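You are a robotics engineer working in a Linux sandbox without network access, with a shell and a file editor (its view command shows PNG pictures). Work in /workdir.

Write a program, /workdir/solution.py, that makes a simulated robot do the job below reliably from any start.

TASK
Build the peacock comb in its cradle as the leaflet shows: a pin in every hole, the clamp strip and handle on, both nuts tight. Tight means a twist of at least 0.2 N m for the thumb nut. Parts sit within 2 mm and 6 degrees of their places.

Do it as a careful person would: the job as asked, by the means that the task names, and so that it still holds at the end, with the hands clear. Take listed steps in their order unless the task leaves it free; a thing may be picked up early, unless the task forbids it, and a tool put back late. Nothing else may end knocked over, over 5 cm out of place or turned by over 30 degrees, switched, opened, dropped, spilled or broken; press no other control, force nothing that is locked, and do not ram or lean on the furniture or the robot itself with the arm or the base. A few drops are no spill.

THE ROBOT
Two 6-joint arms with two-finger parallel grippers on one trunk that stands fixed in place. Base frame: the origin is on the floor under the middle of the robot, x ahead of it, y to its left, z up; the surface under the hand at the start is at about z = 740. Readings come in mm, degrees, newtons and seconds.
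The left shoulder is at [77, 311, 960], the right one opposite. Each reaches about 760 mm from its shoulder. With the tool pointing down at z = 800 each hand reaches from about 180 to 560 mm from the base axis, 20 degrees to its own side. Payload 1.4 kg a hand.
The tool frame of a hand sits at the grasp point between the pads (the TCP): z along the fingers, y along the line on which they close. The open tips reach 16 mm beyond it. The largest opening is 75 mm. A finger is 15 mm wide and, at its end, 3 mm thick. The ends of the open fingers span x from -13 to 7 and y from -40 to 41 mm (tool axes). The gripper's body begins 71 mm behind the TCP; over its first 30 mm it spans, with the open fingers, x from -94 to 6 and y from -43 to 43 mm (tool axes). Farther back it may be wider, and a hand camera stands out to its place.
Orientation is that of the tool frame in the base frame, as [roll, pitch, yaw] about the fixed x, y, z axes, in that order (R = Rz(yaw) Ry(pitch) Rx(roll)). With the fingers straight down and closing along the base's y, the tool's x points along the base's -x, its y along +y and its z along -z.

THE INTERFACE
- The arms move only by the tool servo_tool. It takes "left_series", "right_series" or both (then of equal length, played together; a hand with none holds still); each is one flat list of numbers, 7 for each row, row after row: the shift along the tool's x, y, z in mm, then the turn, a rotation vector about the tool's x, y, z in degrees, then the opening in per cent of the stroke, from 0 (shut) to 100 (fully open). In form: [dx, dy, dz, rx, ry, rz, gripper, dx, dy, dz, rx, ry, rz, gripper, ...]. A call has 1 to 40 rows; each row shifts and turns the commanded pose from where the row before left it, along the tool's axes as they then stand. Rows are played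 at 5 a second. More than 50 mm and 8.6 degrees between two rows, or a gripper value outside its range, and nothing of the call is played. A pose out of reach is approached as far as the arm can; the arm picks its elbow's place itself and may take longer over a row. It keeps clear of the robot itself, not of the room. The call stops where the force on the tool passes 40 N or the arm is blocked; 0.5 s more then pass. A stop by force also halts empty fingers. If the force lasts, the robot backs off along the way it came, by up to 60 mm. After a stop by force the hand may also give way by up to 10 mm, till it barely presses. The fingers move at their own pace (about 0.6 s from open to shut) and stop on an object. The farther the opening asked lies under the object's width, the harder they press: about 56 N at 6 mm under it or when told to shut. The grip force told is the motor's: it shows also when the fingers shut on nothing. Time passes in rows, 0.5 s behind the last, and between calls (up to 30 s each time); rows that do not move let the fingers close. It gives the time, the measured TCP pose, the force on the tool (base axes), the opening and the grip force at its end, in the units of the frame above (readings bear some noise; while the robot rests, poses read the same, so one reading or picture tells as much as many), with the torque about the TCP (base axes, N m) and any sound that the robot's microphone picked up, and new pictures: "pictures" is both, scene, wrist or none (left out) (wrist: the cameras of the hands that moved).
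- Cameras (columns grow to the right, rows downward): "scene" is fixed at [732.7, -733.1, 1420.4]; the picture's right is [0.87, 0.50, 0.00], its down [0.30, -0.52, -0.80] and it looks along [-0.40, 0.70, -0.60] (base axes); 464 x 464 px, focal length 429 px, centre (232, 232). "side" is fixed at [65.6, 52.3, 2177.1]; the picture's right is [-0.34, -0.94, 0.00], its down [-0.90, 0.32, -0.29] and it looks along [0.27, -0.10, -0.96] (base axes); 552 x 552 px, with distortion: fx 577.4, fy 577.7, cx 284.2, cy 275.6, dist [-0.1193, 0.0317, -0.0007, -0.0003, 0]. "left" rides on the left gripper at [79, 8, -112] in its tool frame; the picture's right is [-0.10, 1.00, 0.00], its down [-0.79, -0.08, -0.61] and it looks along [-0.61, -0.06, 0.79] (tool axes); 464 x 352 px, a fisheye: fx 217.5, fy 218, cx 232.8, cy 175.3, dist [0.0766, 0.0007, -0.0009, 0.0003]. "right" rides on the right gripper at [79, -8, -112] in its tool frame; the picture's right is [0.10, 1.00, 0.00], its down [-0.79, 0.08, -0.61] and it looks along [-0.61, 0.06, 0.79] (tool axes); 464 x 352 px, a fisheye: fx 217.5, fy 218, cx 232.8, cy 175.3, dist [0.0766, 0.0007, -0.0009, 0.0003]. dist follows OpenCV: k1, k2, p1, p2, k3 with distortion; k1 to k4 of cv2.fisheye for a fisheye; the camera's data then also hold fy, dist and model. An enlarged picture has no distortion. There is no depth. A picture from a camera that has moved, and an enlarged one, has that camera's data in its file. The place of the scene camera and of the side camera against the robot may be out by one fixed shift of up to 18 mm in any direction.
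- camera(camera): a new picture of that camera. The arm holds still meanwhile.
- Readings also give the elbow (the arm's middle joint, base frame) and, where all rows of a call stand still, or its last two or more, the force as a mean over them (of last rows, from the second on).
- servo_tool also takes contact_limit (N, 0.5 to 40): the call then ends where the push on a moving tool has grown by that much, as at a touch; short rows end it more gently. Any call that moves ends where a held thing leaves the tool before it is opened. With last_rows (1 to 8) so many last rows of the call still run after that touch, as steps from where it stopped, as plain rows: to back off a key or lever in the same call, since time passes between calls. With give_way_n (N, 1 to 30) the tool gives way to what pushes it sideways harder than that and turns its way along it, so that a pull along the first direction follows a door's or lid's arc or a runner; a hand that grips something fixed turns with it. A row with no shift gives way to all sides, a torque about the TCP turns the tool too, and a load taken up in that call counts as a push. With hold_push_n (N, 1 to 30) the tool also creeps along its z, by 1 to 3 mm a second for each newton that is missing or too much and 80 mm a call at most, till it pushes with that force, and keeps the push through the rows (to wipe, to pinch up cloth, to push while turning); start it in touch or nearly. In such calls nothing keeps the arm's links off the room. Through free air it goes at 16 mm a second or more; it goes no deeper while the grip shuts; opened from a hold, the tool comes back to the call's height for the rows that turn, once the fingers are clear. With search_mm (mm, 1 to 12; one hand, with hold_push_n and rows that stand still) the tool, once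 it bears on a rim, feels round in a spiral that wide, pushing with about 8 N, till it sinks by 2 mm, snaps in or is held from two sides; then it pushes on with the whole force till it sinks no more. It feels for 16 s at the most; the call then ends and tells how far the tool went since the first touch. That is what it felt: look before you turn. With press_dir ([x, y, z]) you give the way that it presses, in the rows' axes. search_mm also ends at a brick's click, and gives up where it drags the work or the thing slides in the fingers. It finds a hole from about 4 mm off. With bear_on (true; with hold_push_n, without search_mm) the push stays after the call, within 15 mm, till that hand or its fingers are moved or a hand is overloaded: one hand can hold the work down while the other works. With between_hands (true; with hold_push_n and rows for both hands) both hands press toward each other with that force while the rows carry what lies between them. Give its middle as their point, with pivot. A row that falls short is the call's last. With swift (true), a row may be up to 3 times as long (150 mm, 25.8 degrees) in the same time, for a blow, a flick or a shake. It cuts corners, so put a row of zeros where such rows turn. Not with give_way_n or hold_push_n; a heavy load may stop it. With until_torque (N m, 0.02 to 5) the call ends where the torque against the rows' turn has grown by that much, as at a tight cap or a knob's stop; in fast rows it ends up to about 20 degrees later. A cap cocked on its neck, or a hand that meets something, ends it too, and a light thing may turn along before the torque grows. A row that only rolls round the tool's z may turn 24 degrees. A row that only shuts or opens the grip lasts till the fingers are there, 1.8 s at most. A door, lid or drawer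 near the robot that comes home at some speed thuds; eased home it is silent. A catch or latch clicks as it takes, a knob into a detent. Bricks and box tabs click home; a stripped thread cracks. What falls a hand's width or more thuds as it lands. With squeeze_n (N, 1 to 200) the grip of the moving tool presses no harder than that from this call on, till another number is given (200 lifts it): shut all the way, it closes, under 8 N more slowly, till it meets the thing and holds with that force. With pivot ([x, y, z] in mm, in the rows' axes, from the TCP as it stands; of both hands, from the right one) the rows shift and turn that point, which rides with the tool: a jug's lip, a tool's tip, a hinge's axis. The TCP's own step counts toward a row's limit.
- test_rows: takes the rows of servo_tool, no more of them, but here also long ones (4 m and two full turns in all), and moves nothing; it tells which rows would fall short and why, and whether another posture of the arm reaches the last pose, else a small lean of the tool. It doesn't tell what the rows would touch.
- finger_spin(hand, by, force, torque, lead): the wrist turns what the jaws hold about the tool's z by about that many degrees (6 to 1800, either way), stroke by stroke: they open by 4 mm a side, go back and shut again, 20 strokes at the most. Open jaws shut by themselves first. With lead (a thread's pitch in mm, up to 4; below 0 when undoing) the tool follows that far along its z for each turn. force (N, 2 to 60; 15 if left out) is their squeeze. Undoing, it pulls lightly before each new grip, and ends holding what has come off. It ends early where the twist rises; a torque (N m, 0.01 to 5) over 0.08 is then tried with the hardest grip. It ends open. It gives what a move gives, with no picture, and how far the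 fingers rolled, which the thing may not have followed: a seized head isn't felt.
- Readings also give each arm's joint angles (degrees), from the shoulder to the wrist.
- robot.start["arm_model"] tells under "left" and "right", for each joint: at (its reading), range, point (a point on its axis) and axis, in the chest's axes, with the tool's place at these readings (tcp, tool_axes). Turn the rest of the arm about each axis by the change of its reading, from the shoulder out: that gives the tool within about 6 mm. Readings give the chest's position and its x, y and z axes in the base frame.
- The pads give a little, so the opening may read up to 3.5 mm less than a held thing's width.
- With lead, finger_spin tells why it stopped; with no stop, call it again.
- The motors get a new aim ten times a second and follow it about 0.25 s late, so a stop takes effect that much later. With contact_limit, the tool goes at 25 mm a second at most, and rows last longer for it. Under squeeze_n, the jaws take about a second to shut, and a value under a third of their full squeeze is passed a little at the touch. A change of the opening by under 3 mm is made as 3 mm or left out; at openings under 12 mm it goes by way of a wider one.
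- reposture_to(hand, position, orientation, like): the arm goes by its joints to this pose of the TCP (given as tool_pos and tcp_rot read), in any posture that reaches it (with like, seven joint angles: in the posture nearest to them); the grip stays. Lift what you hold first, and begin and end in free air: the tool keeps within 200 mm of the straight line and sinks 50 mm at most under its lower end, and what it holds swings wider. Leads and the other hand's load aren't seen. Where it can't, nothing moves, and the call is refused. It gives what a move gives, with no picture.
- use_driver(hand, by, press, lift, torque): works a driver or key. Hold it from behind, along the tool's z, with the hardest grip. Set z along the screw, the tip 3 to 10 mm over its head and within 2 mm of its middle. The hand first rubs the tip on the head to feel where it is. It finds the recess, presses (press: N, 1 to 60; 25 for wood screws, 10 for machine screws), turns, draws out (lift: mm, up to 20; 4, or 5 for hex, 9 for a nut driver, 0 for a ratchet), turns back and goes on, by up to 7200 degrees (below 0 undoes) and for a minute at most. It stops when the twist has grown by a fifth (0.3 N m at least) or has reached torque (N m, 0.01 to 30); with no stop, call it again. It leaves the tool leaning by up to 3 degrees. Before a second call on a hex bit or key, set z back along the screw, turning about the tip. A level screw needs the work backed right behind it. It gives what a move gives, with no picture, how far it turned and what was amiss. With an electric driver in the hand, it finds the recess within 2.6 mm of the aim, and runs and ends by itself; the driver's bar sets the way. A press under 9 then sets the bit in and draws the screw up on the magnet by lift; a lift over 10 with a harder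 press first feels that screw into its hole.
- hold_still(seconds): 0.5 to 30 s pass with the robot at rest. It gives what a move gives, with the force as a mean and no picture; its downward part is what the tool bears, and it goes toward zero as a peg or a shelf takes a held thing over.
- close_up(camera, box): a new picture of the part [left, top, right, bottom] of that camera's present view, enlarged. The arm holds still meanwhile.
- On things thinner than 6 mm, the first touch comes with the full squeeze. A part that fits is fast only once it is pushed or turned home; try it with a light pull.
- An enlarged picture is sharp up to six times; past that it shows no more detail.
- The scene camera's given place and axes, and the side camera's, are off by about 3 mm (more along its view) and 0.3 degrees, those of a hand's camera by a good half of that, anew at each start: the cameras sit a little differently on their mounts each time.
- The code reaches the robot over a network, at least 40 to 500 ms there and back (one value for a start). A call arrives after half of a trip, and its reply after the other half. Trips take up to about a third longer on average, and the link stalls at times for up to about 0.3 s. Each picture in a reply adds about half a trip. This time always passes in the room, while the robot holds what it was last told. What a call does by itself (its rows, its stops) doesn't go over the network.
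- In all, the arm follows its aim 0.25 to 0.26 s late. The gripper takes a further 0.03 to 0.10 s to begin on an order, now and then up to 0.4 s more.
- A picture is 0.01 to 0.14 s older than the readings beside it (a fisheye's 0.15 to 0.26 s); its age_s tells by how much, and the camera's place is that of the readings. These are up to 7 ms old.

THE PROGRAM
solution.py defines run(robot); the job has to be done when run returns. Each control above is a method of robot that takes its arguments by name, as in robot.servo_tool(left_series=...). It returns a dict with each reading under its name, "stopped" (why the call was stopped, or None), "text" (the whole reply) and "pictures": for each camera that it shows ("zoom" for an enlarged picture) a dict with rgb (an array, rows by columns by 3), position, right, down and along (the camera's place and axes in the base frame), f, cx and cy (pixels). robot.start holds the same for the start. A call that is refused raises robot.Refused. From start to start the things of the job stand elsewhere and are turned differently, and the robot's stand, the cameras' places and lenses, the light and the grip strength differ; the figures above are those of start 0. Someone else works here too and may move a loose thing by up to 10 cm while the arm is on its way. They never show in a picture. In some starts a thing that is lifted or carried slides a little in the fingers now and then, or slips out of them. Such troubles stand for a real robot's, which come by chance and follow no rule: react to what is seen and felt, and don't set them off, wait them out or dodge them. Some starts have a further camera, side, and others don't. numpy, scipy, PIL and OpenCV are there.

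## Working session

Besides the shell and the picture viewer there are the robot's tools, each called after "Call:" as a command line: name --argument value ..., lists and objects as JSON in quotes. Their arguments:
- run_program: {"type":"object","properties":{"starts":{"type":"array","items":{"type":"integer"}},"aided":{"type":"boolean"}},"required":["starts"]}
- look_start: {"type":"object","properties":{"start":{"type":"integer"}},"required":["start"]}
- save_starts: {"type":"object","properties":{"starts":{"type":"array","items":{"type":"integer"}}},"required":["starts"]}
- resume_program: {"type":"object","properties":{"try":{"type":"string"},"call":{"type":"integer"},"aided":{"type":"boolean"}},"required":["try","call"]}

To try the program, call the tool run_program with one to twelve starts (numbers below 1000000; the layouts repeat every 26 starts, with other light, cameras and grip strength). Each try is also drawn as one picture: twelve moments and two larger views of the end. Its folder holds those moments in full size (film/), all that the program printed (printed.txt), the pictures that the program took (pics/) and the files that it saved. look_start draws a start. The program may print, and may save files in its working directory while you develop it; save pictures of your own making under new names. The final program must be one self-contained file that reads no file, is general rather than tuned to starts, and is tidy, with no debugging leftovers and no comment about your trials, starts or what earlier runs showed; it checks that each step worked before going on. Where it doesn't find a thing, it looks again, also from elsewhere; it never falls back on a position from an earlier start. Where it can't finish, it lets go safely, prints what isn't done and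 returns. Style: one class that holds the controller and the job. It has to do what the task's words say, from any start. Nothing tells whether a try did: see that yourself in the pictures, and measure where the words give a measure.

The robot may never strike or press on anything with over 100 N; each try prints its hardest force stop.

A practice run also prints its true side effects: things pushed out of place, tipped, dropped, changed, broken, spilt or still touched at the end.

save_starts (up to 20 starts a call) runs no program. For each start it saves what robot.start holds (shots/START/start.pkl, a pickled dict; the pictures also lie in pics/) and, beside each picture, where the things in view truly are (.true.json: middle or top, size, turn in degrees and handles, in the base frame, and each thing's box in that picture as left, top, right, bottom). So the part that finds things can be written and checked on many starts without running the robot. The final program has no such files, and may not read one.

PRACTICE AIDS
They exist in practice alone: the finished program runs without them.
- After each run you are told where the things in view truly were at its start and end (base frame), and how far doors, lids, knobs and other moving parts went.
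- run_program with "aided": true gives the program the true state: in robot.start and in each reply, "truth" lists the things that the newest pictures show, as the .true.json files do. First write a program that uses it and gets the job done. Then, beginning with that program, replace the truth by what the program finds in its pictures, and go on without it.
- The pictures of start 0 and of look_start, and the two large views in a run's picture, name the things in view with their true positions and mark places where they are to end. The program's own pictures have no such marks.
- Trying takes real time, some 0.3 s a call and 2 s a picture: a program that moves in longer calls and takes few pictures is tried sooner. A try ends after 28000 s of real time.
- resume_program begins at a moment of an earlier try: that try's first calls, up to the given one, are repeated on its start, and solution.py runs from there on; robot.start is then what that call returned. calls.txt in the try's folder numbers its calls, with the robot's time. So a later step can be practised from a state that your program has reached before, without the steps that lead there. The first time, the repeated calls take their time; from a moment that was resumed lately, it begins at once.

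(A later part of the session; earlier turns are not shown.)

```bash
cd /workdir; cat sub.py; cat tmp/drift2.py; grep -n -E "PLAN thumb|MISHAP|STROKE|SWEEP|stop" runs/048_start50/dev.txt | tail -60 | cut -c1-200; cat dev_hooks.py | head -80
```

```text
def sub(f,a,b,n=1):
    s=open('/workdir/'+f).read();assert s.count(a)>=1,(f,a);open('/workdir/'+f,'w').write(s.replace(a,b) if n==0 else s.replace(a,b,n))
def cut(f,a,b,new):
    s=open('/workdir/'+f).read();i=s.index(a);j=s.index(b,i) if b else len(s);open('/workdir/'+f,'w').write(s[:i]+new+s[j:])
import glob,re,numpy as np,os
R=[]
for d in sorted(glob.glob('/workdir/runs/04[2348]_*')):
    cur=[]
    for l in open(d+'/dev.txt'):
        m=re.match(r'#(\d+) (\w) t\d+ rows (\d+) at \[(.*?)\] err \[(.*?)\].* F \[(.*?)\] \[(.*?)\] gap (\S+) (\S+)',l)
        if m and float(m[9])>20 and 22<float(m[8])<27:
            if m[3]=='0': cur=[]
            else: cur.append((np.hypot(*np.array(m[5].split(),float)[:2]),float(m[7].split(',')[2]),int(m[3])))
        if l.startswith('STROKE') and cur:
            c=np.array(cur);R.append((os.path.basename(d),l.split()[1],c))
free=[c[:,0].max() for _,_,c in R if c[:,1].max()<0.2];tight=[(c[:,0].max(),n,h,c) for n,h,c in R if c[:,1].max()>=0.3]
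print(len(free),np.percentile(free,[50,90,99,100]));print(len(tight),np.percentile([t[0] for t in tight],[50,90,97,99,100]))
for m,n,h,c in sorted(tight,key=lambda t:-t[0])[:16]: print(n,h,'drift',c[:,0].round(1),'raw',(c[:,1]*100).round().astype(int))
print('steps at raw>0.3:',np.bincount([int((c[:,1]>0.3).sum()) for _,_,_,c in tight]))
754:PLAN thumb nut direct left 0.17785239537623682 42 [ 0.27 -0.13 -0.95] [ 0.36 -0.1  -0.93] [  0. 108. 838.]
822:SWEEP left 5.814092650499314 18 [ 0.27  0.26 -0.93]
837:STROKE l 136 [ 0.   -0.01] z 838.00
848:STROKE l 136 [ 0.   -0.04] z 837.62
861:STROKE l 136 [0.01 0.  ] z 837.25
872:STROKE l 136 [-0.01 -0.03] z 836.87
883:STROKE l 136 [ 0.01 -0.01] z 836.49
897:STROKE l 136 [-0.01 -0.  ] z 836.11
908:STROKE l 136 [0.   0.01] z 835.74
921:STROKE l 136 [ 0.01 -0.  ] z 835.36
932:STROKE l 136 [ 0.01 -0.02] z 834.98
943:STROKE l 136 [ 0.02 -0.  ] z 834.60
954:STROKE l 136 [-0.01 -0.03] z 834.23
965:STROKE l 136 [ 0.   -0.03] z 833.85
976:STROKE l 136 [-0.01 -0.01] z 833.47
987:STROKE l 136 [0.02 0.01] z 833.09
1013:STROKE l 136 [-0.03 -0.01  0.   -0.03 -0.01 -0.   -0.01 -0.03 -0.03 -0.02  0.    0.01 -0.01  0.   -0.02 -0.04 -0.01] z 832.72
1035:STROKE l 104 [ 0.    0.01 -0.    0.05  0.02  0.01  0.02  0.01  0.03  0.02  0.02  0.01  0.02] z 832.34
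1047:PLAN thumb nut direct right 4.125165103584983 31 [ 0.66  0.19 -0.73] [ 0.62  0.36 -0.69] [   0. -108.  838.]
1059:  !! call 505 servo_tool stopped in row 10 (right hand): the force on the tool passed its limit at 41 N (the readings are from after the stop); the commanded pose is now the measured one ['stoppe
1112:SWEEP right 3.994534864628032 15 [ 0.06  0.47 -0.88]
1125:STROKE r 111 [ 0.   -0.01] z 838.00
1136:STROKE r 112 [ 0.   -0.03] z 837.69
1147:STROKE r 112 [ 0.   -0.01] z 837.38
1158:STROKE r 112 [0.02 0.01] z 837.07
1169:STROKE r 111 [0.01 0.01] z 836.76
1184:STROKE r 112 [ 0.   -0.04] z 836.45
1195:STROKE r 111 [0.01 0.01] z 836.14
1209:STROKE r 112 [0.   0.01] z 835.83
1220:STROKE r 111 [ 0.01 -0.02] z 835.52
1232:STROKE r 111 [-0.02 -0.  ] z 835.21
1244:STROKE r 112 [0.01 0.01] z 834.90
1266:STROKE r 111 [0.05 0.01] z 834.59
1277:STROKE r 112 [ 0.01 -0.  ] z 834.28
1289:STROKE r 112 [ 0.01 -0.02] z 833.97
1300:STROKE r 111 [0.01 0.01] z 833.66
1313:STROKE r 111 [-0.03 -0.04] z 833.35
1326:STROKE r 112 [-0.01 -0.04] z 833.04
1350:STROKE r 112 [-0.01  0.02  0.01  0.01 -0.02  0.    0.    0.01 -0.02  0.    0.01 -0.02 -0.03 -0.03] z 832.73
1374:STROKE r 111 [-0.02  0.01 -0.03 -0.02  0.    0.01  0.    0.03 -0.    0.01  0.04 -0.01 -0.   -0.  ] z 832.42
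1398:STROKE r 111 [-0.03 -0.02 -0.02 -0.    0.01 -0.    0.02  0.02  0.06  0.07  0.06  0.06  0.09  0.08] z 832.11
1409:STROKE r 14 [0.05 0.12] z 831.80
1417:SWEEP left 5.89011039997618 18 [ 0.27  0.26 -0.93]
1444:STROKE l 69 [0.04 0.05 0.1  0.13 0.14 0.2  0.24 0.32 0.37] z 832.05
1451:SWEEP right 4.168829258845032 15 [ 0.06  0.47 -0.88]
1466:STROKE r 29 [0.11 0.25 0.3  0.36] z 831.76
1473:SWEEP left 5.881548817056927 18 [ 0.27  0.26 -0.93]
1489:STROKE l 13 [0.11 0.33] z 831.86
1496:SWEEP right 4.180644918927722 15 [ 0.06  0.47 -0.88]
1513:  !! call 784 servo_tool stopped in row 5 (right hand): the held thing left the tool; the commanded pose is now the measured one ['stopped in row 5 (right hand): the held thing left the tool; the
1515:STROKE r 56 [0.27 0.3  0.2  0.16 0.25 0.29 0.03] z 831.68
1522:SWEEP left 5.871078251367994 18 [ 0.27  0.26 -0.93]


# ================= dev hooks
import pickle,time,traceback
np.set_printoptions(precision=2,suppress=True,linewidth=220)
_T0=time.time();_LOG=open('dev.txt','w');_DATA=[]
def log(*a): print(*a,file=_LOG,flush=True)
def _draw(view,things,others=(),s=2,sp=3.0):
    im=cv2.resize(view.rgb.astype(np.uint8),None,fx=s,fy=s,interpolation=cv2.INTER_CUBIC)
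    for i,(b,T) in enumerate(things):
        l=outline(view,b,T,[*others,*[t for j,t in enumerate(things) if j!=i],*getattr(view,'hidden',())],sp)
        for u,sg in zip(project(view,l.points),l.sign):
            cv2.circle(im,tuple(int(round(x)) for x in ((u+.5)*s-.5)*4),3,(0,255,0) if sg else (0,255,255),-1,cv2.LINE_AA,2)
    return im
_N=[0]
def snap(tag,views,things,others=(),s=1.25):
    if not views: return
    ims=[_draw(v,things,others,s=s,sp=5.0) for v in views];h=max(i.shape[0] for i in ims)
    im=np.concatenate([np.pad(i,((0,h-i.shape[0]),(0,0),(0,0))) for i in ims],1)
    _N[0]+=1;cv2.imwrite('v%03d_%s.jpg'%(_N[0],tag.replace(' ','_')),im[:,:,::-1]);log('   snap',_N[0],tag)
_TRUTH=[];_LAST={};_NAMES=('comb pin','clamp strip','comb handle','thumb nut')
class _Counter:
    def __init__(s,r): s._r=r;s.n=0
    def __getattr__(s,k):
        v=getattr(s._r,k)
        if k in('start','Refused') or not callable(v): return v
        def f(*a,**kw):
            s.n+=1;r=v(*a,**kw)
            extra=[l for l in r.get('text','').split('\n') if l and not l.startswith(('time_s','left_','right_','chest','left joints','right joints','stops so far'))]
            if r.get('stopped') or (extra and k not in('camera','close_up')): log('  !! call',s.n,k,r.get('stopped'),extra)
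            for t in (r.get('truth') or {}).get('things',[]) if isinstance(r.get('truth'),dict) else r.get('truth') or []:
                if t['name'] in _TRUTH and k!='close_up': log('      TRUE',t['name'],t['centre'],t['yaw'],t['tilt'],t['foot_top_z'],{k:v for k,v in t.items() if k not in('name','centre','yaw','tilt','foot_top_z','size','box')})
            tr=r.get('truth')
            if tr and k!='close_up':
                tr=tr.get('things',[]) if isinstance(tr,dict) else tr;_DATA.append(dict(kind='truth',n=s.n,things=tr))
                for t in tr:
                    old=_LAST.get(t['name'],[])
                    if t['name'] in _NAMES and old and min(np.linalg.norm(np.array(t['centre'])-o) for o in old)>12 and t['centre'][2]<785: log('      MOVED',t['name'],t['centre'],t['yaw'],t['tilt'])
                    _LAST.setdefault(t['name'],[]).append(np.array(t['centre']))
            return r
        return f
_play=CombBuilder.play
def _p(self,hand,path=(),*a,**k):
    q0=hand.q;T0=self.pose(hand);want=true_pose(hand,path[-1],hand.slack)[0] if len(path) else T0
    r=_play(self,hand,path,*a,**k);T=self.pose(hand);n=hand.name
    log('#%d'%self.robot.n,n[0],'t%.0f'%self.reply['time_s'],'rows',len(path),'at',T[:3,3].round(1),'err',between(want,T,want[:3,3]).round(1),'dq',(path[-1]-q0).round(1) if len(path) else '','F',self.reply[n+'_ft_force'],self.reply[n+'_moment'],'gap',hand.gap,self.reply[n+'_grasp_force'])
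    _DATA.append(dict(kind='play',h=n,q0=q0,path=np.array(path),q=hand.q,cmd=inverse(hand.chain,hand.aim,hand.q)[0],free=k.get('free',True),tau=torques(hand.chain,hand.q),drag=hand.drag.copy(),n=self.robot.n))
    return r
CombBuilder.play=_p
_pv=CombBuilder.place_view
def _v(self,hand,picture,*a,**k):
    v=_pv(self,hand,picture,*a,**k);v.n=self.robot.n;v.hand=hand.name;return v
CombBuilder.place_view=_v
_fit=fit
_BODIES=dict(KIT=KIT,PIN=PIN,STRIP=STRIP,HANDLE=HANDLE,NUT=NUT,DESK=DESK)
def _name(b): return next((k for k,v in _BODIES.items() if v is b),None)
def fit(views,body,T,cov,pivot=None,others=(),*a,**k):
    r=_fit(views,body,T,cov,pivot,others,*a,**k)
    if _name(body) not in (None,'KIT'):
        _DATA.append(dict(kind='fit',body=_name(body),T=T,cov=cov,pivot=pivot,others=[(_name(b),P) for b,P in others],pose=r.pose,found=r.found,snap=_N[0]+1,
            views=[dict(n=getattr(v,'n',None),hand=getattr(v,'hand',None),pose=v.pose,hidden=[(abs(b.solids[0].points[:,1]).min()*2,P) for b,P in v.hidden]) for v in views]))
    return r
def dump(b):
    hs=[SimpleNamespace(**{**vars(h),'view':None,'load':None if h.load is None else [t is h.load for t in b.things].index(True),'nut':None if h.nut is None else [t is h.nut for t in b.things].index(True)}) for h in b.hands]
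    pickle.dump((hs,[{**vars(t),'kind':t.kind.name} for t in b.things]),open('state_%d.pkl'%b.robot.n,'wb'));log('STATE',b.robot.n,'cpu %.0f real %.0f'%(time.process_time(),time.time()-_T0))
def restore(robot,path,start=0):
    b=CombBuilder(SimpleNamespace(start=pickle.load(open('/workdir/shots/%d/start.pkl'%start,'rb'))));b.robot=robot
    if path:
        b.hands,ts=pickle.load(open('/workdir/'+path,'rb'));K={k.name:k for k in (PINS,STRIPS,HANDLES,NUTS)}
        b.things=[SimpleNamespace(**{**t,'kind':K[t['kind']]}) for t in ts]
        for h in b.hands: h.load=None if h.load is None else b.things[h.load];h.nut=None if h.nut is None else b.things[h.nut]
    return b
_run=run
def run(robot):
    try: _run(_Counter(robot))
    except Exception: log(traceback.format_exc());print(traceback.format_exc()[-800:])
    pickle.dump(_DATA,open('log.pkl','wb'))
```

```bash
cd /workdir; sed -n 1496,1560p runs/048_start50/dev.txt | cut -c1-220; python3 tmp/drift2.py
```

```text
SWEEP right 4.180644918927722 15 [ 0.06  0.47 -0.88]
   travel room 13.2
   look#774 r wide [ 0.91 -1.2  -0.1  -0.05  0.03 -0.12] found 0.71 n 406 
#774 r t1511 rows 4 at [   0.8 -113.2  881.6] err [ 2.  -0.7  3.3  0.1 -0.2 -0.1] dq [ 0.2 -0.3  3.9 -4.1 -0.  -0. ] F [4.3, 1.3, 1.0] [0.02, 0.04, -0.01] gap 38.1 0.1
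   look#775 r wide [ 0.21 -0.92  0.23  0.05 -0.03 -0.1 ] found 0.70 n 413 
#775 r t1514 rows 6 at [  -1.1 -112.   854.7] err [ 0.1  0.6  1.4  0.1 -0.3  0.1] dq [ 0.1  0.7  5.1 -5.6 -0.   0. ] F [-0.6, -0.1, 1.4] [0.02, 0.03, -0.02] gap 38.1 0.0
   look#776 r zoom [ 0.04 -0.26  0.14 -0.04 -0.02 -0.04] found 0.54 n 119 
   measure thumb nut [  -0.64 -107.93  831.45] [-0. -0.  1.] moved [-0.64  0.07 -0.23  0.11 -0.19  0.  ] found 0.25 n 185 1 merit 0.25
   snap 138 thumb nut
   seen z -0.23
#777 r t1516 rows 0 at [  -2.  -112.   853.9] err [-0.9 -0.  -0.8 -0.   0.2  0.1] dq  F [-0.9, -1.5, 2.7] [0.03, 0.09, 0.03] gap 24.3 51.6
#778 r t1518 rows 1 at [  -2.2 -113.3  854.7] err [ 0.4 -1.4  0.9 -0.1 -0.6  2.2] dq [ 0.4 -2.4  4.5 -5.5  2.4  8.7] F [4.6, 0.5, -0.5] [-0.02, 0.1, 0.47] gap 24.3 50.6
#779 r t1519 rows 1 at [  -2.6 -112.1  854.6] err [ 0.6 -0.5  0.8  0.1 -0.6  1.9] dq [ 0.6 -1.8  3.8 -5.2  3.3 10.9] F [3.4, 0.5, 0.3] [0.02, 0.14, 0.39] gap 24.6 50.9
#780 r t1521 rows 1 at [  -2.  -110.5  854.2] err [ 1.8  0.9  0.5  0.5 -0.8  1.4] dq [ 0.7 -1.3  2.8 -3.9  3.9 10.3] F [5.1, 1.6, -0.8] [0.08, 0.05, 0.22] gap 24.6 51.3
#781 r t1523 rows 1 at [  -1.1 -109.   854. ] err [ 3.2  2.   0.3  0.6 -1.   1.2] dq [ 0.7 -1.   1.9 -2.2  4.3  9.5] F [4.3, 1.6, -1.0] [0.06, 0.12, 0.21] gap 24.0 50.8
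#782 r t1525 rows 1 at [  -1.5 -108.9  853.7] err [ 3.2  1.7  0.   0.5 -1.1  2.4] dq [ 0.7 -0.8  1.4 -1.   4.5  9. ] F [5.3, 1.4, -0.3] [-0.02, 0.09, 0.36] gap 24.0 50.7
#783 r t1526 rows 1 at [  -1.  -107.7  854.7] err [ 4.2  2.3  1.1  0.5 -1.3  2.1] dq [ 0.8 -0.5  0.7 -0.1  5.1 10. ] F [4.9, 2.0, -1.9] [-0.06, 0.06, 0.38] gap 24.3 51.2
  !! call 784 servo_tool stopped in row 5 (right hand): the held thing left the tool; the commanded pose is now the measured one ['stopped in row 5 (right hand): the held thing left the tool; the commanded pose is now th
#784 r t1528 rows 1 at [   9.8 -102.5  861.6] err [15.2  7.   8.1  2.1 -3.3  0.4] dq [ 0.8 -0.1  0.1  1.   5.   9.7] F [-0.5, -0.2, -0.5] [0.04, -0.03, -0.03] gap 0.0 37.3
STROKE r 56 [0.27 0.3  0.2  0.16 0.25 0.29 0.03] z 831.68
#785 r t1530 rows 0 at [   9.7 -102.5  861.6] err [-0.1 -0.   0.  -0.   0.   0. ] dq  F [1.8, 0.8, 0.2] [0.01, -0.03, 0.02] gap 38.1 0.0
   look#787 r wide [-0.22  0.33  0.22 -0.02  0.04 -0.07] found 0.69 n 417 
#787 r t1535 rows 7 at [  -1.1 -113.2  852.6] err [ 0.2 -0.8 -0.5  0.1  0.2 -0.3] dq [ -3.8   8.6 -16.   24.2 -23.3 -56.3] F [-4.8, -1.1, -0.3] [-0.01, -0.02, -0.04] gap 38.1 0.1
#788 r t1536 rows 0 at [  -1.7 -113.3  852.3] err [-0.6 -0.1 -0.3 -0.   0.1  0.1] dq  F [-4.5, -0.3, -0.7] [-0.01, -0.05, -0.05] gap 38.1 0.0
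   look#789 r wide [ 0.4   0.12 -0.16 -0.02  0.09  0.03] found 0.71 n 401 
#789 r t1539 rows 3 at [  -1.6 -113.7  890.4] err [-0.1 -0.4 -2.  -0.1  0.2 -0. ] dq [-0.  -0.9 -7.4  8.4 -0.  -0. ] F [-0.9, -0.1, -2.1] [0.03, -0.05, -0.06] gap 38.1 0.1
SWEEP left 5.871078251367994 18 [ 0.27  0.26 -0.93]
   travel room 13.2
   look#790 l wide [ 0.3  -0.07  0.23 -0.04  0.03  0.12] found 0.69 n 506 
#790 l t1542 rows 3 at [ -2.6 105.2 871.2] err [-0.7 -0.2 -7.6  0.2  0.6  0.2] dq [-0.3 -0.8  3.  -3.2  0.3 -0.1] F [2.8, -1.8, 1.1] [0.01, 0.04, 0.01] gap 38.4 0.1
   look#791 l wide [-0.07 -0.23  0.31  0.02 -0.02  0.02] found 0.65 n 530 
#791 l t1545 rows 4 at [ -1.7 105.  847.4] err [ 0.1 -0.3 -6.5  0.3  0.9 -0.2] dq [-0.   0.   4.  -4.8  0.  -0.2] F [2.4, -1.8, 4.7] [-0.08, 0.01, 0.02] gap 38.4 0.0
   look#792 l zoom [ 0.25  0.12  0.13 -0.01  0.05 -0.07] found 0.67 n 69 
   measure thumb nut [ -0.08 107.93 832.21] [-0.01  0.    1.  ] moved [-0.08 -0.07  0.39 -0.13 -0.33  0.  ] found 0.38 n 230 1 merit 0.38
   snap 139 thumb nut
   seen z 0.39
#793 l t1547 rows 1 at [ -2.  105.3 848.1] err [ 0.5 -0.  -5.8  0.2  0.3  0. ] dq [ 0.  -0.8  0.   0.6  0.   0. ] F [1.3, 0.6, 1.7] [-0.02, -0.08, 0.0] gap 38.4 0.0
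#794 l t1548 rows 1 at [ -2.  105.2 848.3] err [ 0.4 -0.2 -5.6  0.1  0.3 -0. ] dq [ 0.  -0.7  0.   0.4  0.   0. ] F [0.5, 0.1, 0.6] [0.02, -0.08, -0.02] gap 38.4 0.0
#795 l t1550 rows 1 at [ -2.  105.3 848.4] err [ 0.4 -0.  -5.5  0.1  0.3  0.1] dq [ 0.  -0.7  0.   0.4  0.   0. ] F [2.4, -1.0, -0.3] [-0.02, -0.04, -0.02] gap 38.4 0.0
#796 l t1551 rows 1 at [ -3.1 105.9 849. ] err [ -0.6   0.3 -12.9   0.3   0.9  -0.1] dq [ 0.  -1.8  0.2  0.7  0.1  0.2] F [3.6, -1.8, -0.6] [0.0, 0.0, -0.02] gap 38.4 0.3
#797 l t1553 rows 2 at [ -1.5 105.2 848.3] err [ 1.  -0.3 -5.6  0.1  0.3 -0.1] dq [ 0.  -1.   0.8 -0.6  0.   0.1] F [4.0, -3.0, 1.2] [0.0, 0.04, 0.0] gap 38.4 0.0
#798 l t1554 rows 1 at [ -2.1 105.3 848.2] err [ 0.3 -0.3 -5.7  0.1  0.3 -0. ] dq [ 0.  -0.7  0.   0.6  0.   0. ] F [3.0, -2.4, 0.5] [0.0, -0.05, 0.0] gap 38.4 0.0
#799 l t1556 rows 2 at [  0.  105.1 850.1] err [ 1.7 -0.4 -3.5  0.  -0.   0.2] dq [ 0.  -0.7  0.   0.   0.  -1.3] F [2.3, -0.2, 0.8] [0.02, 0.01, 0.07] gap 38.4 0.0
#800 l t1558 rows 2 at [ -2.6 105.2 849.3] err [-0.3 -0.4 -4.6  0.1  0.2  0.1] dq [ 0.  -0.5  0.   1.   0.   1.2] F [-0.2, -0.4, -0.8] [-0.02, 0.02, -0.02] gap 38.4 0.1
#801 l t1560 rows 1 at [ -4.3 105.9 851.5] err [ -1.8   0.4 -10.4   0.3   0.9   0.1] dq [-0.  -1.2 -0.8  1.4  0.  -0.2] F [0.1, -0.3, -1.2] [-0.04, -0.02, 0.03] gap 38.4 0.1
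#802 l t1561 rows 1 at [ -2.  105.2 849. ] err [ 0.5 -0.3 -4.8  0.1  0.3  0.1] dq [-0.  -0.7  0.8 -1.1  0.  -0.1] F [2.5, -1.1, 0.4] [-0.03, 0.01, -0.01] gap 38.4 0.1
#803 l t1563 rows 2 at [ -1.  105.2 848.7] err [ 0.8 -0.3 -5.  -0.   0.1 -0.1] dq [ 0.  -0.6  0.   0.   0.  -1.4] F [3.2, -1.8, -0.5] [0.0, 0.04, -0.04] gap 38.4 0.0
#804 l t1564 rows 2 at [ -1.8 105.2 848.6] err [ 0.7 -0.3 -5.3 -0.   0.1  0.4] dq [ 0.  -0.7  0.   0.8  0.   1.1] F [1.6, -0.4, -0.5] [0.0, -0.05, 0.01] gap 38.4 0.0
#805 l t1566 rows 1 at [ -2.7 105.7 848.1] err [-0.1  0.1 -5.7  0.1  0.3  0.1] dq [ 0.  -0.7  0.   0.4  0.  -0.3] F [5.0, -2.0, -0.3] [0.03, 0.06, 0.01] gap 38.4 1.0
#806 l t1568 rows 1 at [ -5.2 106.5 853.1] err [-2.7  0.9 -8.7  0.3  0.9  0.2] dq [ 0.  -0.9 -1.6  2.2  0.1 -0.1] F [-0.9, 0.1, -1.2] [-0.02, -0.01, -0.01] gap 38.4 0.1
#807 l t1569 rows 1 at [ -3.1 105.3 848.3] err [-0.6 -0.2 -5.6 -0.   0.2  0.1] dq [-0.  -0.3  0.5 -1.1  0.  -0.2] F [2.8, -1.7, 0.5] [0.09, 0.03, 0.0] gap 38.4 0.3
#808 l t1570 rows 0 at [ -3.1 105.3 848.3] err [-0.  0.  0.  0.  0.  0.] dq  F [2.1, -1.5, -0.1] [0.01, 0.04, 0.01] gap 38.4 0.6
   look#809 l wide [ 0.05  0.04 -0.31 -0.03  0.03  0.11] found 0.70 n 499 
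#809 l t1572 rows 3 at [ -3.8 105.3 881.5] err [-0.7  0.  -6.8  0.3  0.7  0. ] dq [-0.  -1.4 -6.8  8.1 -0.  -0. ] F [-0.4, 0.0, -1.9] [0.01, -0.02, 0.0] gap 38.4 0.0
   travel room 15.5
#810 l t1579 rows 27 at [-224.4  407.4  997.2] err [-1.3 -1.2 -2.8  0.8  0.8 -0.1] dq [-53.4 -50.1  41.3   3.1 -24.5 -86.2] F [2.7, 0.4, 1.2] [0.05, -0.02, 0.07] gap 38.4 0.1
   travel room 20.0
#811 r t1585 rows 17 at [-225.3 -471.5 1002.1] err [-1.3 -0.2  2.1 -0.1 -0.2  0.2] dq [-52.1 -51.8  47.5   5.8  19.1  37.1] F [1.9, -0.9, 0.7] [0.01, 0.01, 0.04] gap 38.1 0.1
1388 [1.2        2.043274   2.70424879 3.38378486]
204 [1.54587789 3.82557068 5.01809784 5.88426782 6.57647322]
043_start144 l drift [1.  2.1 3.2 4.7 5.4 6.6] raw [33 46 31 19 39 55]
044_start168 l drift [1.  2.5 4.  5.2 6.5] raw [37 22 21 44 48]
044_start144 l drift [1.1 2.2 4.4 5.5 5.9] raw [46 42 22 27 48]
044_start168 l drift [0.9 2.  3.5 4.7 5.8] raw [48 31 14 39 54]
043_start132 r drift [1.2 2.5 3.8 4.1 5.4] raw [37 22 21 43 42]
044_start144 l drift [1.3 1.7 3.7 5.3 5.3] raw [46 43 23 27 51]
044_start160 l drift [1.1 2.8 4.  5. ] raw [44 24 28 49]
044_start161 l drift [0.7 2.6 4.4 4.8] raw [49 32 22 51]
048_start50 r drift [1.5 0.8 2.  3.8 3.6 4.8] raw [47 39 22 21 36 38]
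044_start157 l drift [0.9 2.6 4.  4.7] raw [36 26 25 51]
048_start22 l drift [0.9 1.6 3.1 3.9 4.6] raw [46 25  5 37 47]
044_start156 l drift [1.3 3.1 4.  4.6] raw [30 14 30 52]
043_start137 l drift [0.8 1.9 3.8 4.5] raw [46 25 33 52]
044_start157 l drift [0.8 2.7 3.9 4.4] raw [38 21 27 49]
044_start130 l drift [0.9 3.  3.8 4.3] raw [27 17 45 54]
048_start24 l drift [0.8 2.8 3.1 4.2] raw [33 14 33 43]
steps at raw>0.3: [ 0 27 93 55 22  6  1]
```

```bash
cd /workdir; sed -n 1047,1075p runs/048_start50/dev.txt | cut -c1-220; cat > tmp/arr.py <<'E'
import glob,re,numpy as np
E=[]
for d in sorted(glob.glob('/workdir/runs/04[2348]_*')):
    L=open(d+'/dev.txt').read().split('\n')
    for i,l in enumerate(L):
        if l.startswith('PLAN'):
            ms=[];seen=0
            for l2 in L[i+1:i+40]:
                if 'measure' in l2: seen+=1
                m=re.match(r'#(\d+) (\w) t\d+ rows (\d+) at \[(.*?)\] err \[(.*?)\]',l2)
                if m and seen>=1: ms.append(np.array(m[5].split(),float)[:3])
                if len(ms)==2: break
            if len(ms)==2: E.append((np.linalg.norm(ms[0]),np.linalg.norm(ms[1]),ms[0][2],d,i))
A=np.array([e[:3] for e in E]);print(len(A),np.percentile(A,[50,90,99,100],axis=0))
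for e in sorted(E,key=lambda e:-e[0])[:8]: print(e)
for e in sorted(E,key=lambda e:-e[1])[:5]: print(e)
E
python3 tmp/arr.py
```

```text
PLAN thumb nut direct right 4.125165103584983 31 [ 0.66  0.19 -0.73] [ 0.62  0.36 -0.69] [   0. -108.  838.]
   travel room 20.0
   look#501 r wide [ 0.    0.22 -0.11  0.01  0.01  0.04] found 0.64 n 723 
#501 r t940 rows 25 at [ -13.3 -162.3  814.5] err [ 1.3  1.6  2.3 -0.   0.  -0.1] dq [ 52.1  35.4  10.4 -75.8   9.1  25.9] F [0.1, -0.2, 3.0] [-0.03, 0.02, 0.03] gap 31.2 0.1
   look#502 r zoom [ 0.07  0.02  0.06 -0.02 -0.01 -0.03] found 0.42 n 220 
   measure thumb nut [  -8.35 -161.01  753.16] [ 0.02 -0.01  1.  ] moved [ 0.04 -0.15  0.03  0.06 -1.92 -0.02] found 0.40 n 200 1 merit 0.40
   snap 107 thumb nut
   look#503 r wide [-0.47  1.51  1.57 -0.07 -0.2   0.2 ] found 0.63 n 717 
#503 r t942 rows 2 at [ -13.2 -162.8  812.3] err [ 2.1  0.7 24.4 -0.3 -1.9 -0.5] dq [ 0.2  3.4  3.8 -9.   0.5 -0.4] F [-14.3, -3.0, 18.7] [-0.2, -0.25, -0.22] gap 31.2 0.0
   look#504 r zoom [ 0.09  0.61  0.13  0.01 -0.02 -0.02] found 0.42 n 209 
   measure thumb nut [  -8.71 -161.05  753.07] [ 0.01 -0.01  1.  ] moved [-0.36 -0.04 -0.09 -0.04 -0.05 -0.  ] found 0.37 n 201 1 merit 0.37
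   snap 108 thumb nut
  !! call 505 servo_tool stopped in row 10 (right hand): the force on the tool passed its limit at 41 N (the readings are from after the stop); the commanded pose is now the measured one ['stopped in row 10 (right hand):
#505 r t945 rows 8 at [ -15.5 -164.1  811.1] err [ 0.3 -0.8 38.2 -0.6 -2.  -0.7] dq [-0.4  6.3  0.3 -5.  -1.4  0.1] F [-1.2, 0.0, 0.9] [-0.06, 0.03, -0.03] gap 31.2 0.0
#507 r t948 rows 7 at [ -17.6 -162.1  771.7] err [ 0.2  1.6  0.   0.2 -0.1  0.3] dq [ 0.   6.4  0.  -4.9 -0.4  0. ] F [0.3, -0.3, 1.7] [-0.01, 0.04, 0.0] gap 31.2 0.1
#508 r t950 rows 2 at [ -17.4 -164.   771.3] err [-0.6 -0.3 -0.3 -0.4 -0.  -0.3] dq [-0.6  0.   0.   0.  -1.1  0.3] F [-0.3, 0.2, 0.5] [-0.05, -0.04, 0.01] gap 31.2 0.0
#509 r t951 rows 1 at [ -15.  -163.1  772.8] err [ 1.2  0.4  0.6  0.1 -0.3  0. ] dq [ 0.   0.   0.  -0.4  0.   0. ] F [0.1, 0.0, -0.6] [-0.04, 0.04, 0.01] gap 31.2 0.1
#510 r t953 rows 0 at [ -15.3 -163.1  772.6] err [-0.3 -0.  -0.2 -0.   0.1  0. ] dq  F [0.5, -0.1, -0.4] [-0.02, -0.01, 0.0] gap 24.0 51.0
   look#511 r wide [-0.31 -1.11 -0.82  0.05  0.14 -0.03] found 0.66 n 534 
   grip [ 9.81  0.92 18.48] [-0.73 -0.   -0.69]
#512 r t955 rows 4 at [ -15.6 -166.   798.5] err [-1.1 -1.6 -2.4 -0.1  0.1 -0.2] dq [-0.1 -4.7 -0.6  5.3 -0.1 -0.1] F [0.8, 0.2, -2.2] [0.02, -0.01, 0.01] gap 24.0 50.6
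   travel room 14.1
   look#513 r wide [ 0.07 -0.15  0.22 -0.02  0.02 -0.04] found 0.61 n 592 
#513 r t959 rows 11 at [  -6.2 -114.8  879.8] err [-0.9 -2.7 -1.3 -0.1  0.4 -0.4] dq [  3.4  -5.8 -13.5  18.2  -7.9  -8.7] F [-3.1, -2.0, -0.1] [0.0, 0.0, -0.05] gap 24.0 50.9
   travel room 20.0
   look#514 l wide [ 0.01  0.19 -0.32  0.12  0.06  0.01] found 0.59 n 486 
#514 l t966 rows 25 at [-126.3    7.1  966. ] err [-0.6 -1.6 -4.9  0.3  0.7 -0.1] dq [ 15.4 -36.4  42.1 -34.  -24.4 -70.8] F [2.6, -1.5, 1.2] [0.05, 0.07, 0.04] gap 74.7 0.0
   look#515 r zoom [-0.01 -0.08 -0.14 -0.   -0.    0.  ] found 0.39 n 37 
   look#516 l zoom [ 0.03  0.16 -0.12  0.03 -0.04  0.03] found 0.65 n 336 
502 [[ 1.43527001  1.06770783 -0.4       ]
 [ 2.64386081  2.03445311  0.8       ]
 [ 4.2052276   3.7708353   2.3       ]
 [24.50020408 38.20955378 24.4       ]]
(np.float64(24.500204080782673), np.float64(38.20955377912703), np.float64(24.4), '/workdir/runs/048_start50', 1046)
(np.float64(6.624198064671678), np.float64(2.12367605815953), np.float64(5.2), '/workdir/runs/044_start160', 609)
(np.float64(4.77283982551269), np.float64(2.0124611797498106), np.float64(2.6), '/workdir/runs/042_start84', 613)
(np.float64(4.406812907306141), np.float64(1.0770329614269007), np.float64(-4.1), '/workdir/runs/048_start21', 611)
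(np.float64(4.39317652729776), np.float64(1.3416407864998738), np.float64(-2.1), '/workdir/runs/043_start104', 647)
(np.float64(4.207136793592526), np.float64(3.2619012860600183), np.float64(-2.9), '/workdir/runs/043_start144', 553)
(np.float64(4.016217125604641), np.float64(2.619160170741759), np.float64(-1.1), '/workdir/runs/043_start136', 286)
(np.float64(3.8794329482541645), np.float64(1.9949937343260002), np.float64(-2.6), '/workdir/runs/048_start76', 34)
(np.float64(24.500204080782673), np.float64(38.20955377912703), np.float64(24.4), '/workdir/runs/048_start50', 1046)
(np.float64(2.282542442102666), np.float64(16.957889019568444), np.float64(1.6), '/workdir/runs/044_start160', 1132)
(np.float64(1.9313207915827966), np.float64(5.931273050534767), np.float64(1.8), '/workdir/runs/048_start21', 992)
(np.float64(0.9695359714832659), np.float64(4.707440918375928), np.float64(-0.2), '/workdir/runs/048_start22', 728)
(np.float64(1.5779733838059502), np.float64(4.49221548904324), np.float64(-1.1), '/workdir/runs/044_start160', 806)
```

```bash
cd /workdir; sed -n 1133,1165p runs/044_start160/dev.txt | cut -c1-220; echo; sed -n 993,1010p runs/048_start21/dev.txt | cut -c1-220
```

```text
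PLAN thumb nut direct right 2.8422625141175732 [ 0.58 -0.16 -0.8 ] [ 0.62  0.17 -0.77] [   0. -108.  838.]
   travel room 12.2
   travel room 17.8
#552 l t1162 rows 28 at [-224.3  466.7 1000.6] err [ 1.   1.4  0.6  0.2 -0.5  0. ] dq [-61.3 -54.4  51.   -0.9 -25.2 -87.8] F [2.1, 0.1, 1.3] [0.0, -0.03, 0.06] gap 37.7 0.1
   look#553 r wide [ 0.54  0.21 -0.45  0.02  0.19 -0.03] found 0.52 n 569 
#553 r t1168 rows 23 at [ -51.4 -103.2  810.6] err [-0.6 -0.1 -2.2  0.1  0.4  0. ] dq [ 60.4  35.8   5.2 -55.2  30.2  58.3] F [0.5, -0.7, 1.9] [0.01, 0.05, 0.07] gap 41.8 0.1
   look#554 r zoom [-0.65 -0.1  -0.01 -0.    0.03  0.  ] found 0.42 n 139 
   measure thumb nut [ -46.44 -104.98  753.32] [0.04 0.02 1.  ] moved [-0.79  0.23  0.28 -1.2  -1.04  0.07] found 0.28 n 195 1 merit 0.28
   snap 116 thumb nut
   look#555 r wide [ 0.44 -0.17 -0.01  0.   -0.08 -0.06] found 0.57 n 576 
#555 r t1171 rows 2 at [ -53.2 -101.7  790.6] err [-1.2  1.1  1.6  0.1  0.2  0.1] dq [ 0.9  2.9  2.1 -5.7  2.1 -0.1] F [-0.8, 0.1, 2.4] [0.12, -0.05, 0.07] gap 41.8 0.1
   look#556 r zoom [-0.52 -0.16  0.04 -0.    0.01  0.04] found 0.36 n 119 
   measure thumb nut [ -46.97 -104.84  753.4 ] [0.03 0.02 1.  ] moved [-0.54  0.14  0.08  0.05 -0.32  0.  ] found 0.27 n 207 1 merit 0.27
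   snap 117 thumb nut
#557 r t1174 rows 4 at [ -44.1 -100.3  788.4] err [ 8.6  2.5 14.4  0.8 -2.3 -0.6] dq [-0.   2.3  1.1 -3.9  0.3 -0.1] F [-4.6, -0.4, 7.8] [0.33, -0.5, 0.19] gap 41.5 0.1
#558 r t1176 rows 2 at [ -44.3 -100.   788.1] err [ 8.4  2.9 14.7  0.9 -2.6 -0.3] dq [ 0.   1.8  0.   0.9 -0.8  0. ] F [-5.4, -1.4, 6.9] [0.26, -0.55, 0.13] gap 41.5 0.0
#559 r t1177 rows 2 at [-44.3 -99.7 787.8] err [ 8.4  3.2 14.4  1.  -2.5 -0.5] dq [ 0.   1.8  0.   0.9 -0.7  0. ] F [-6.8, -3.5, 7.7] [0.35, -0.7, 0.16] gap 41.5 0.0
#560 r t1179 rows 2 at [-44.2 -99.9 787.9] err [ 8.4  3.  14.5  0.9 -2.5 -0.5] dq [ 0.   1.7  0.   0.9 -0.6 -0.3] F [-7.9, -3.8, 9.3] [0.44, -0.75, 0.11] gap 41.3 0.1
#561 r t1181 rows 1 at [-44.9 -99.8 788.3] err [ 7.8  2.8  7.2  0.8 -2.  -0.6] dq [ 0.1  0.3  0.5  1.1 -0.6 -0.5] F [-0.5, -0.4, 4.6] [0.16, -0.39, 0.05] gap 41.5 0.0
#562 r t1183 rows 5 at [-44.2 -99.4 786.8] err [ 8.6  3.4 13.8  1.  -2.5 -0.5] dq [-0.   1.7  0.6 -0.4 -0.6 -0.4] F [-4.4, -2.2, 9.4] [0.39, -0.55, 0.08] gap 41.5 0.0
#563 r t1185 rows 2 at [-44.  -99.4 786.6] err [ 8.8  3.5 13.3  1.  -2.6 -0.3] dq [ 0.   1.6  0.   1.2 -0.6 -0.2] F [-6.6, -3.0, 8.6] [0.34, -0.7, 0.07] gap 41.5 0.2
#564 r t1187 rows 2 at [-44.1 -99.4 786.9] err [ 8.6  3.5 13.5  0.9 -2.3 -0.5] dq [ 0.   1.5  0.   1.3 -0.5  0. ] F [-7.3, -3.2, 8.7] [0.46, -0.81, 0.18] gap 41.3 0.1
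#565 r t1188 rows 2 at [-44.4 -99.3 787. ] err [ 8.3  3.5 13.6  0.9 -2.1 -0.5] dq [ 0.   1.6  0.   1.2 -0.5  0. ] F [-8.8, -4.2, 9.8] [0.42, -0.79, 0.19] gap 41.3 0.2
#566 r t1190 rows 1 at [-46.2 -99.9 787. ] err [ 6.5  2.7  6.   0.6 -1.3 -0.5] dq [ 0.   0.   1.   0.4 -0.6 -0.8] F [-0.6, 0.9, 2.0] [0.13, -0.35, -0.01] gap 41.8 0.1
#567 r t1192 rows 4 at [-45.  -98.6 783. ] err [ 7.7  4.3 10.   1.2 -2.2  0. ] dq [-0.   1.5  1.  -1.2 -0.4 -0.4] F [-1.8, 0.1, 5.9] [0.13, -0.39, -0.03] gap 41.8 0.0
#568 r t1194 rows 2 at [-45.1 -98.5 781.7] err [ 7.6  4.5  8.4  1.3 -2.1 -0.3] dq [0.  1.  0.  1.5 0.  0.3] F [-3.7, -2.4, 5.5] [0.13, -0.37, 0.1] gap 41.8 0.1
#569 r t1196 rows 2 at [-45.1 -98.6 781.4] err [ 7.5  4.3  8.1  1.2 -2.1 -0. ] dq [0.  0.8 0.  1.6 0.  0. ] F [-3.2, -1.8, 4.7] [0.2, -0.41, 0.09] gap 41.8 0.1
#570 r t1198 rows 2 at [-45.  -98.6 781.3] err [ 7.6  4.4  8.   1.2 -2.1 -0. ] dq [0.  0.8 0.  1.6 0.  0. ] F [-3.3, -1.2, 5.7] [0.16, -0.39, 0.14] gap 41.8 0.1
#571 r t1200 rows 1 at [ -51.2 -100.4  783.4] err [ 1.4  2.3  2.4  0.7 -0.5  0.4] dq [ 0.  -0.4 -0.3  3.1 -0.2 -0.6] F [-0.8, -0.5, 0.0] [0.09, -0.22, 0.0] gap 41.8 0.0
#572 r t1202 rows 3 at [-45.1 -99.4 781.9] err [ 7.6  3.5  8.9  0.9 -2.1 -0.1] dq [-0.   1.6  0.1 -0.9  0.5  0.1] F [-3.3, -1.1, 5.4] [0.16, -0.3, 0.14] gap 41.8 0.2
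#573 r t1203 rows 0 at [-45.  -99.4 781.9] err [ 0.  0. -0. -0. -0. -0.] dq  F [-3.3, -1.1, 4.9] [0.17, -0.3, 0.12] gap 41.8 0.0
   look#574 r wide [ 0.41  0.79 -0.14 -0.01  0.07  0.12] found 0.53 n 616 
#574 r t1205 rows 3 at [-44.4 -98.4 820.3] err [ 0.6  0.9 -1.6 -0.1  0.2  0.2] dq [-0.  -5.6 -2.1  7.7 -0.  -0. ] F [-0.9, -0.8, -1.3] [0.02, -0.03, -0.02] gap 41.8 0.1

PLAN handle direct left 1.929088979851668 38 [ 0.   -0.47 -0.88] [ 0.24 -0.41 -0.88] [  0.    0.  828.8]
   travel room 20.0
   look#448 l wide [ 0.63  0.52 -0.1   0.24  0.04 -0.01] found 0.64 n 408 
#448 l t634 rows 26 at [-113.5  -82.   831.7] err [ 2.3 -0.8  1.6 -0.  -0.4 -0.2] dq [ 27.6  42.  -13.1 -33.4 -22.  -82.6] F [-0.5, 1.1, 0.3] [0.03, 0.02, 0.01] gap 37.9 0.0
   look#449 l zoom [-0.04  0.29 -0.05  0.03  0.02  0.03] found 0.57 n 119 
   measure handle [-107.12  -88.6   751.73] [-0.01 -0.01  1.  ] moved [-0.1   0.23 -0.36  0.11 -0.59 -0.01] found 0.35 n 396 1 merit 0.35
   snap 117 handle
   look#450 l wide [ 0.1   0.04  0.06  0.03  0.02 -0.02] found 0.59 n 393 
#450 l t637 rows 2 at [-111.   -83.3  808.4] err [-0.   0.7  1.8  0.1  0.  -0.1] dq [ 0.1  3.   1.  -4.2  0.4  0.2] F [-0.7, -0.3, 0.8] [0.0, 0.05, -0.03] gap 37.9 0.0
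   look#451 l zoom [-0.07  0.2  -0.01  0.02  0.02  0.02] found 0.50 n 112 
   measure handle [-107.22  -88.55  751.79] [-0.01 -0.    1.  ] moved [-0.1   0.05  0.06 -0.07 -0.05 -0.05] found 0.40 n 394 1 merit 0.40
   snap 118 handle
#452 l t639 rows 4 at [-104.9  -89.2  795.9] err [ 2.9 -3.4  3.9 -0.6 -0.7 -0.1] dq [-0.   2.4 -0.2 -2.4 -0.1  0. ] F [-0.6, -0.5, 1.3] [0.03, 0.01, 0.01] gap 37.9 0.0
#453 l t641 rows 1 at [-107.9  -86.1  790.1] err [-0.2  0.2 -1.1  0.1  0.1  0. ] dq [0.  0.5 0.  0.7 0.  0. ] F [-1.2, 1.4, 1.3] [-0.01, -0.07, 0.0] gap 37.9 0.0
#454 l t642 rows 0 at [-107.7  -86.1  790.1] err [ 0.2  0.1 -0.   0.  -0.1 -0. ] dq  F [-1.5, 1.5, 0.8] [-0.15, 0.09, -0.01] gap 19.7 52.2
   look#455 l wide [-0.23 -0.32  0.1   0.01  0.07 -0.04] found 0.59 n 391 
   grip [13.45 -9.23 34.61] [-0.39  0.26 -0.88]
#456 l t644 rows 4 at [-112.9  -82.6  816.1] err [ 0.5  0.9 -1.   0.1  0.1 -0.1] dq [ 0.2 -4.2  0.6  3.5  0.1  0.2] F [2.6, -3.1, -2.2] [-0.05, -0.06, -0.03] gap 19.7 52.0
```

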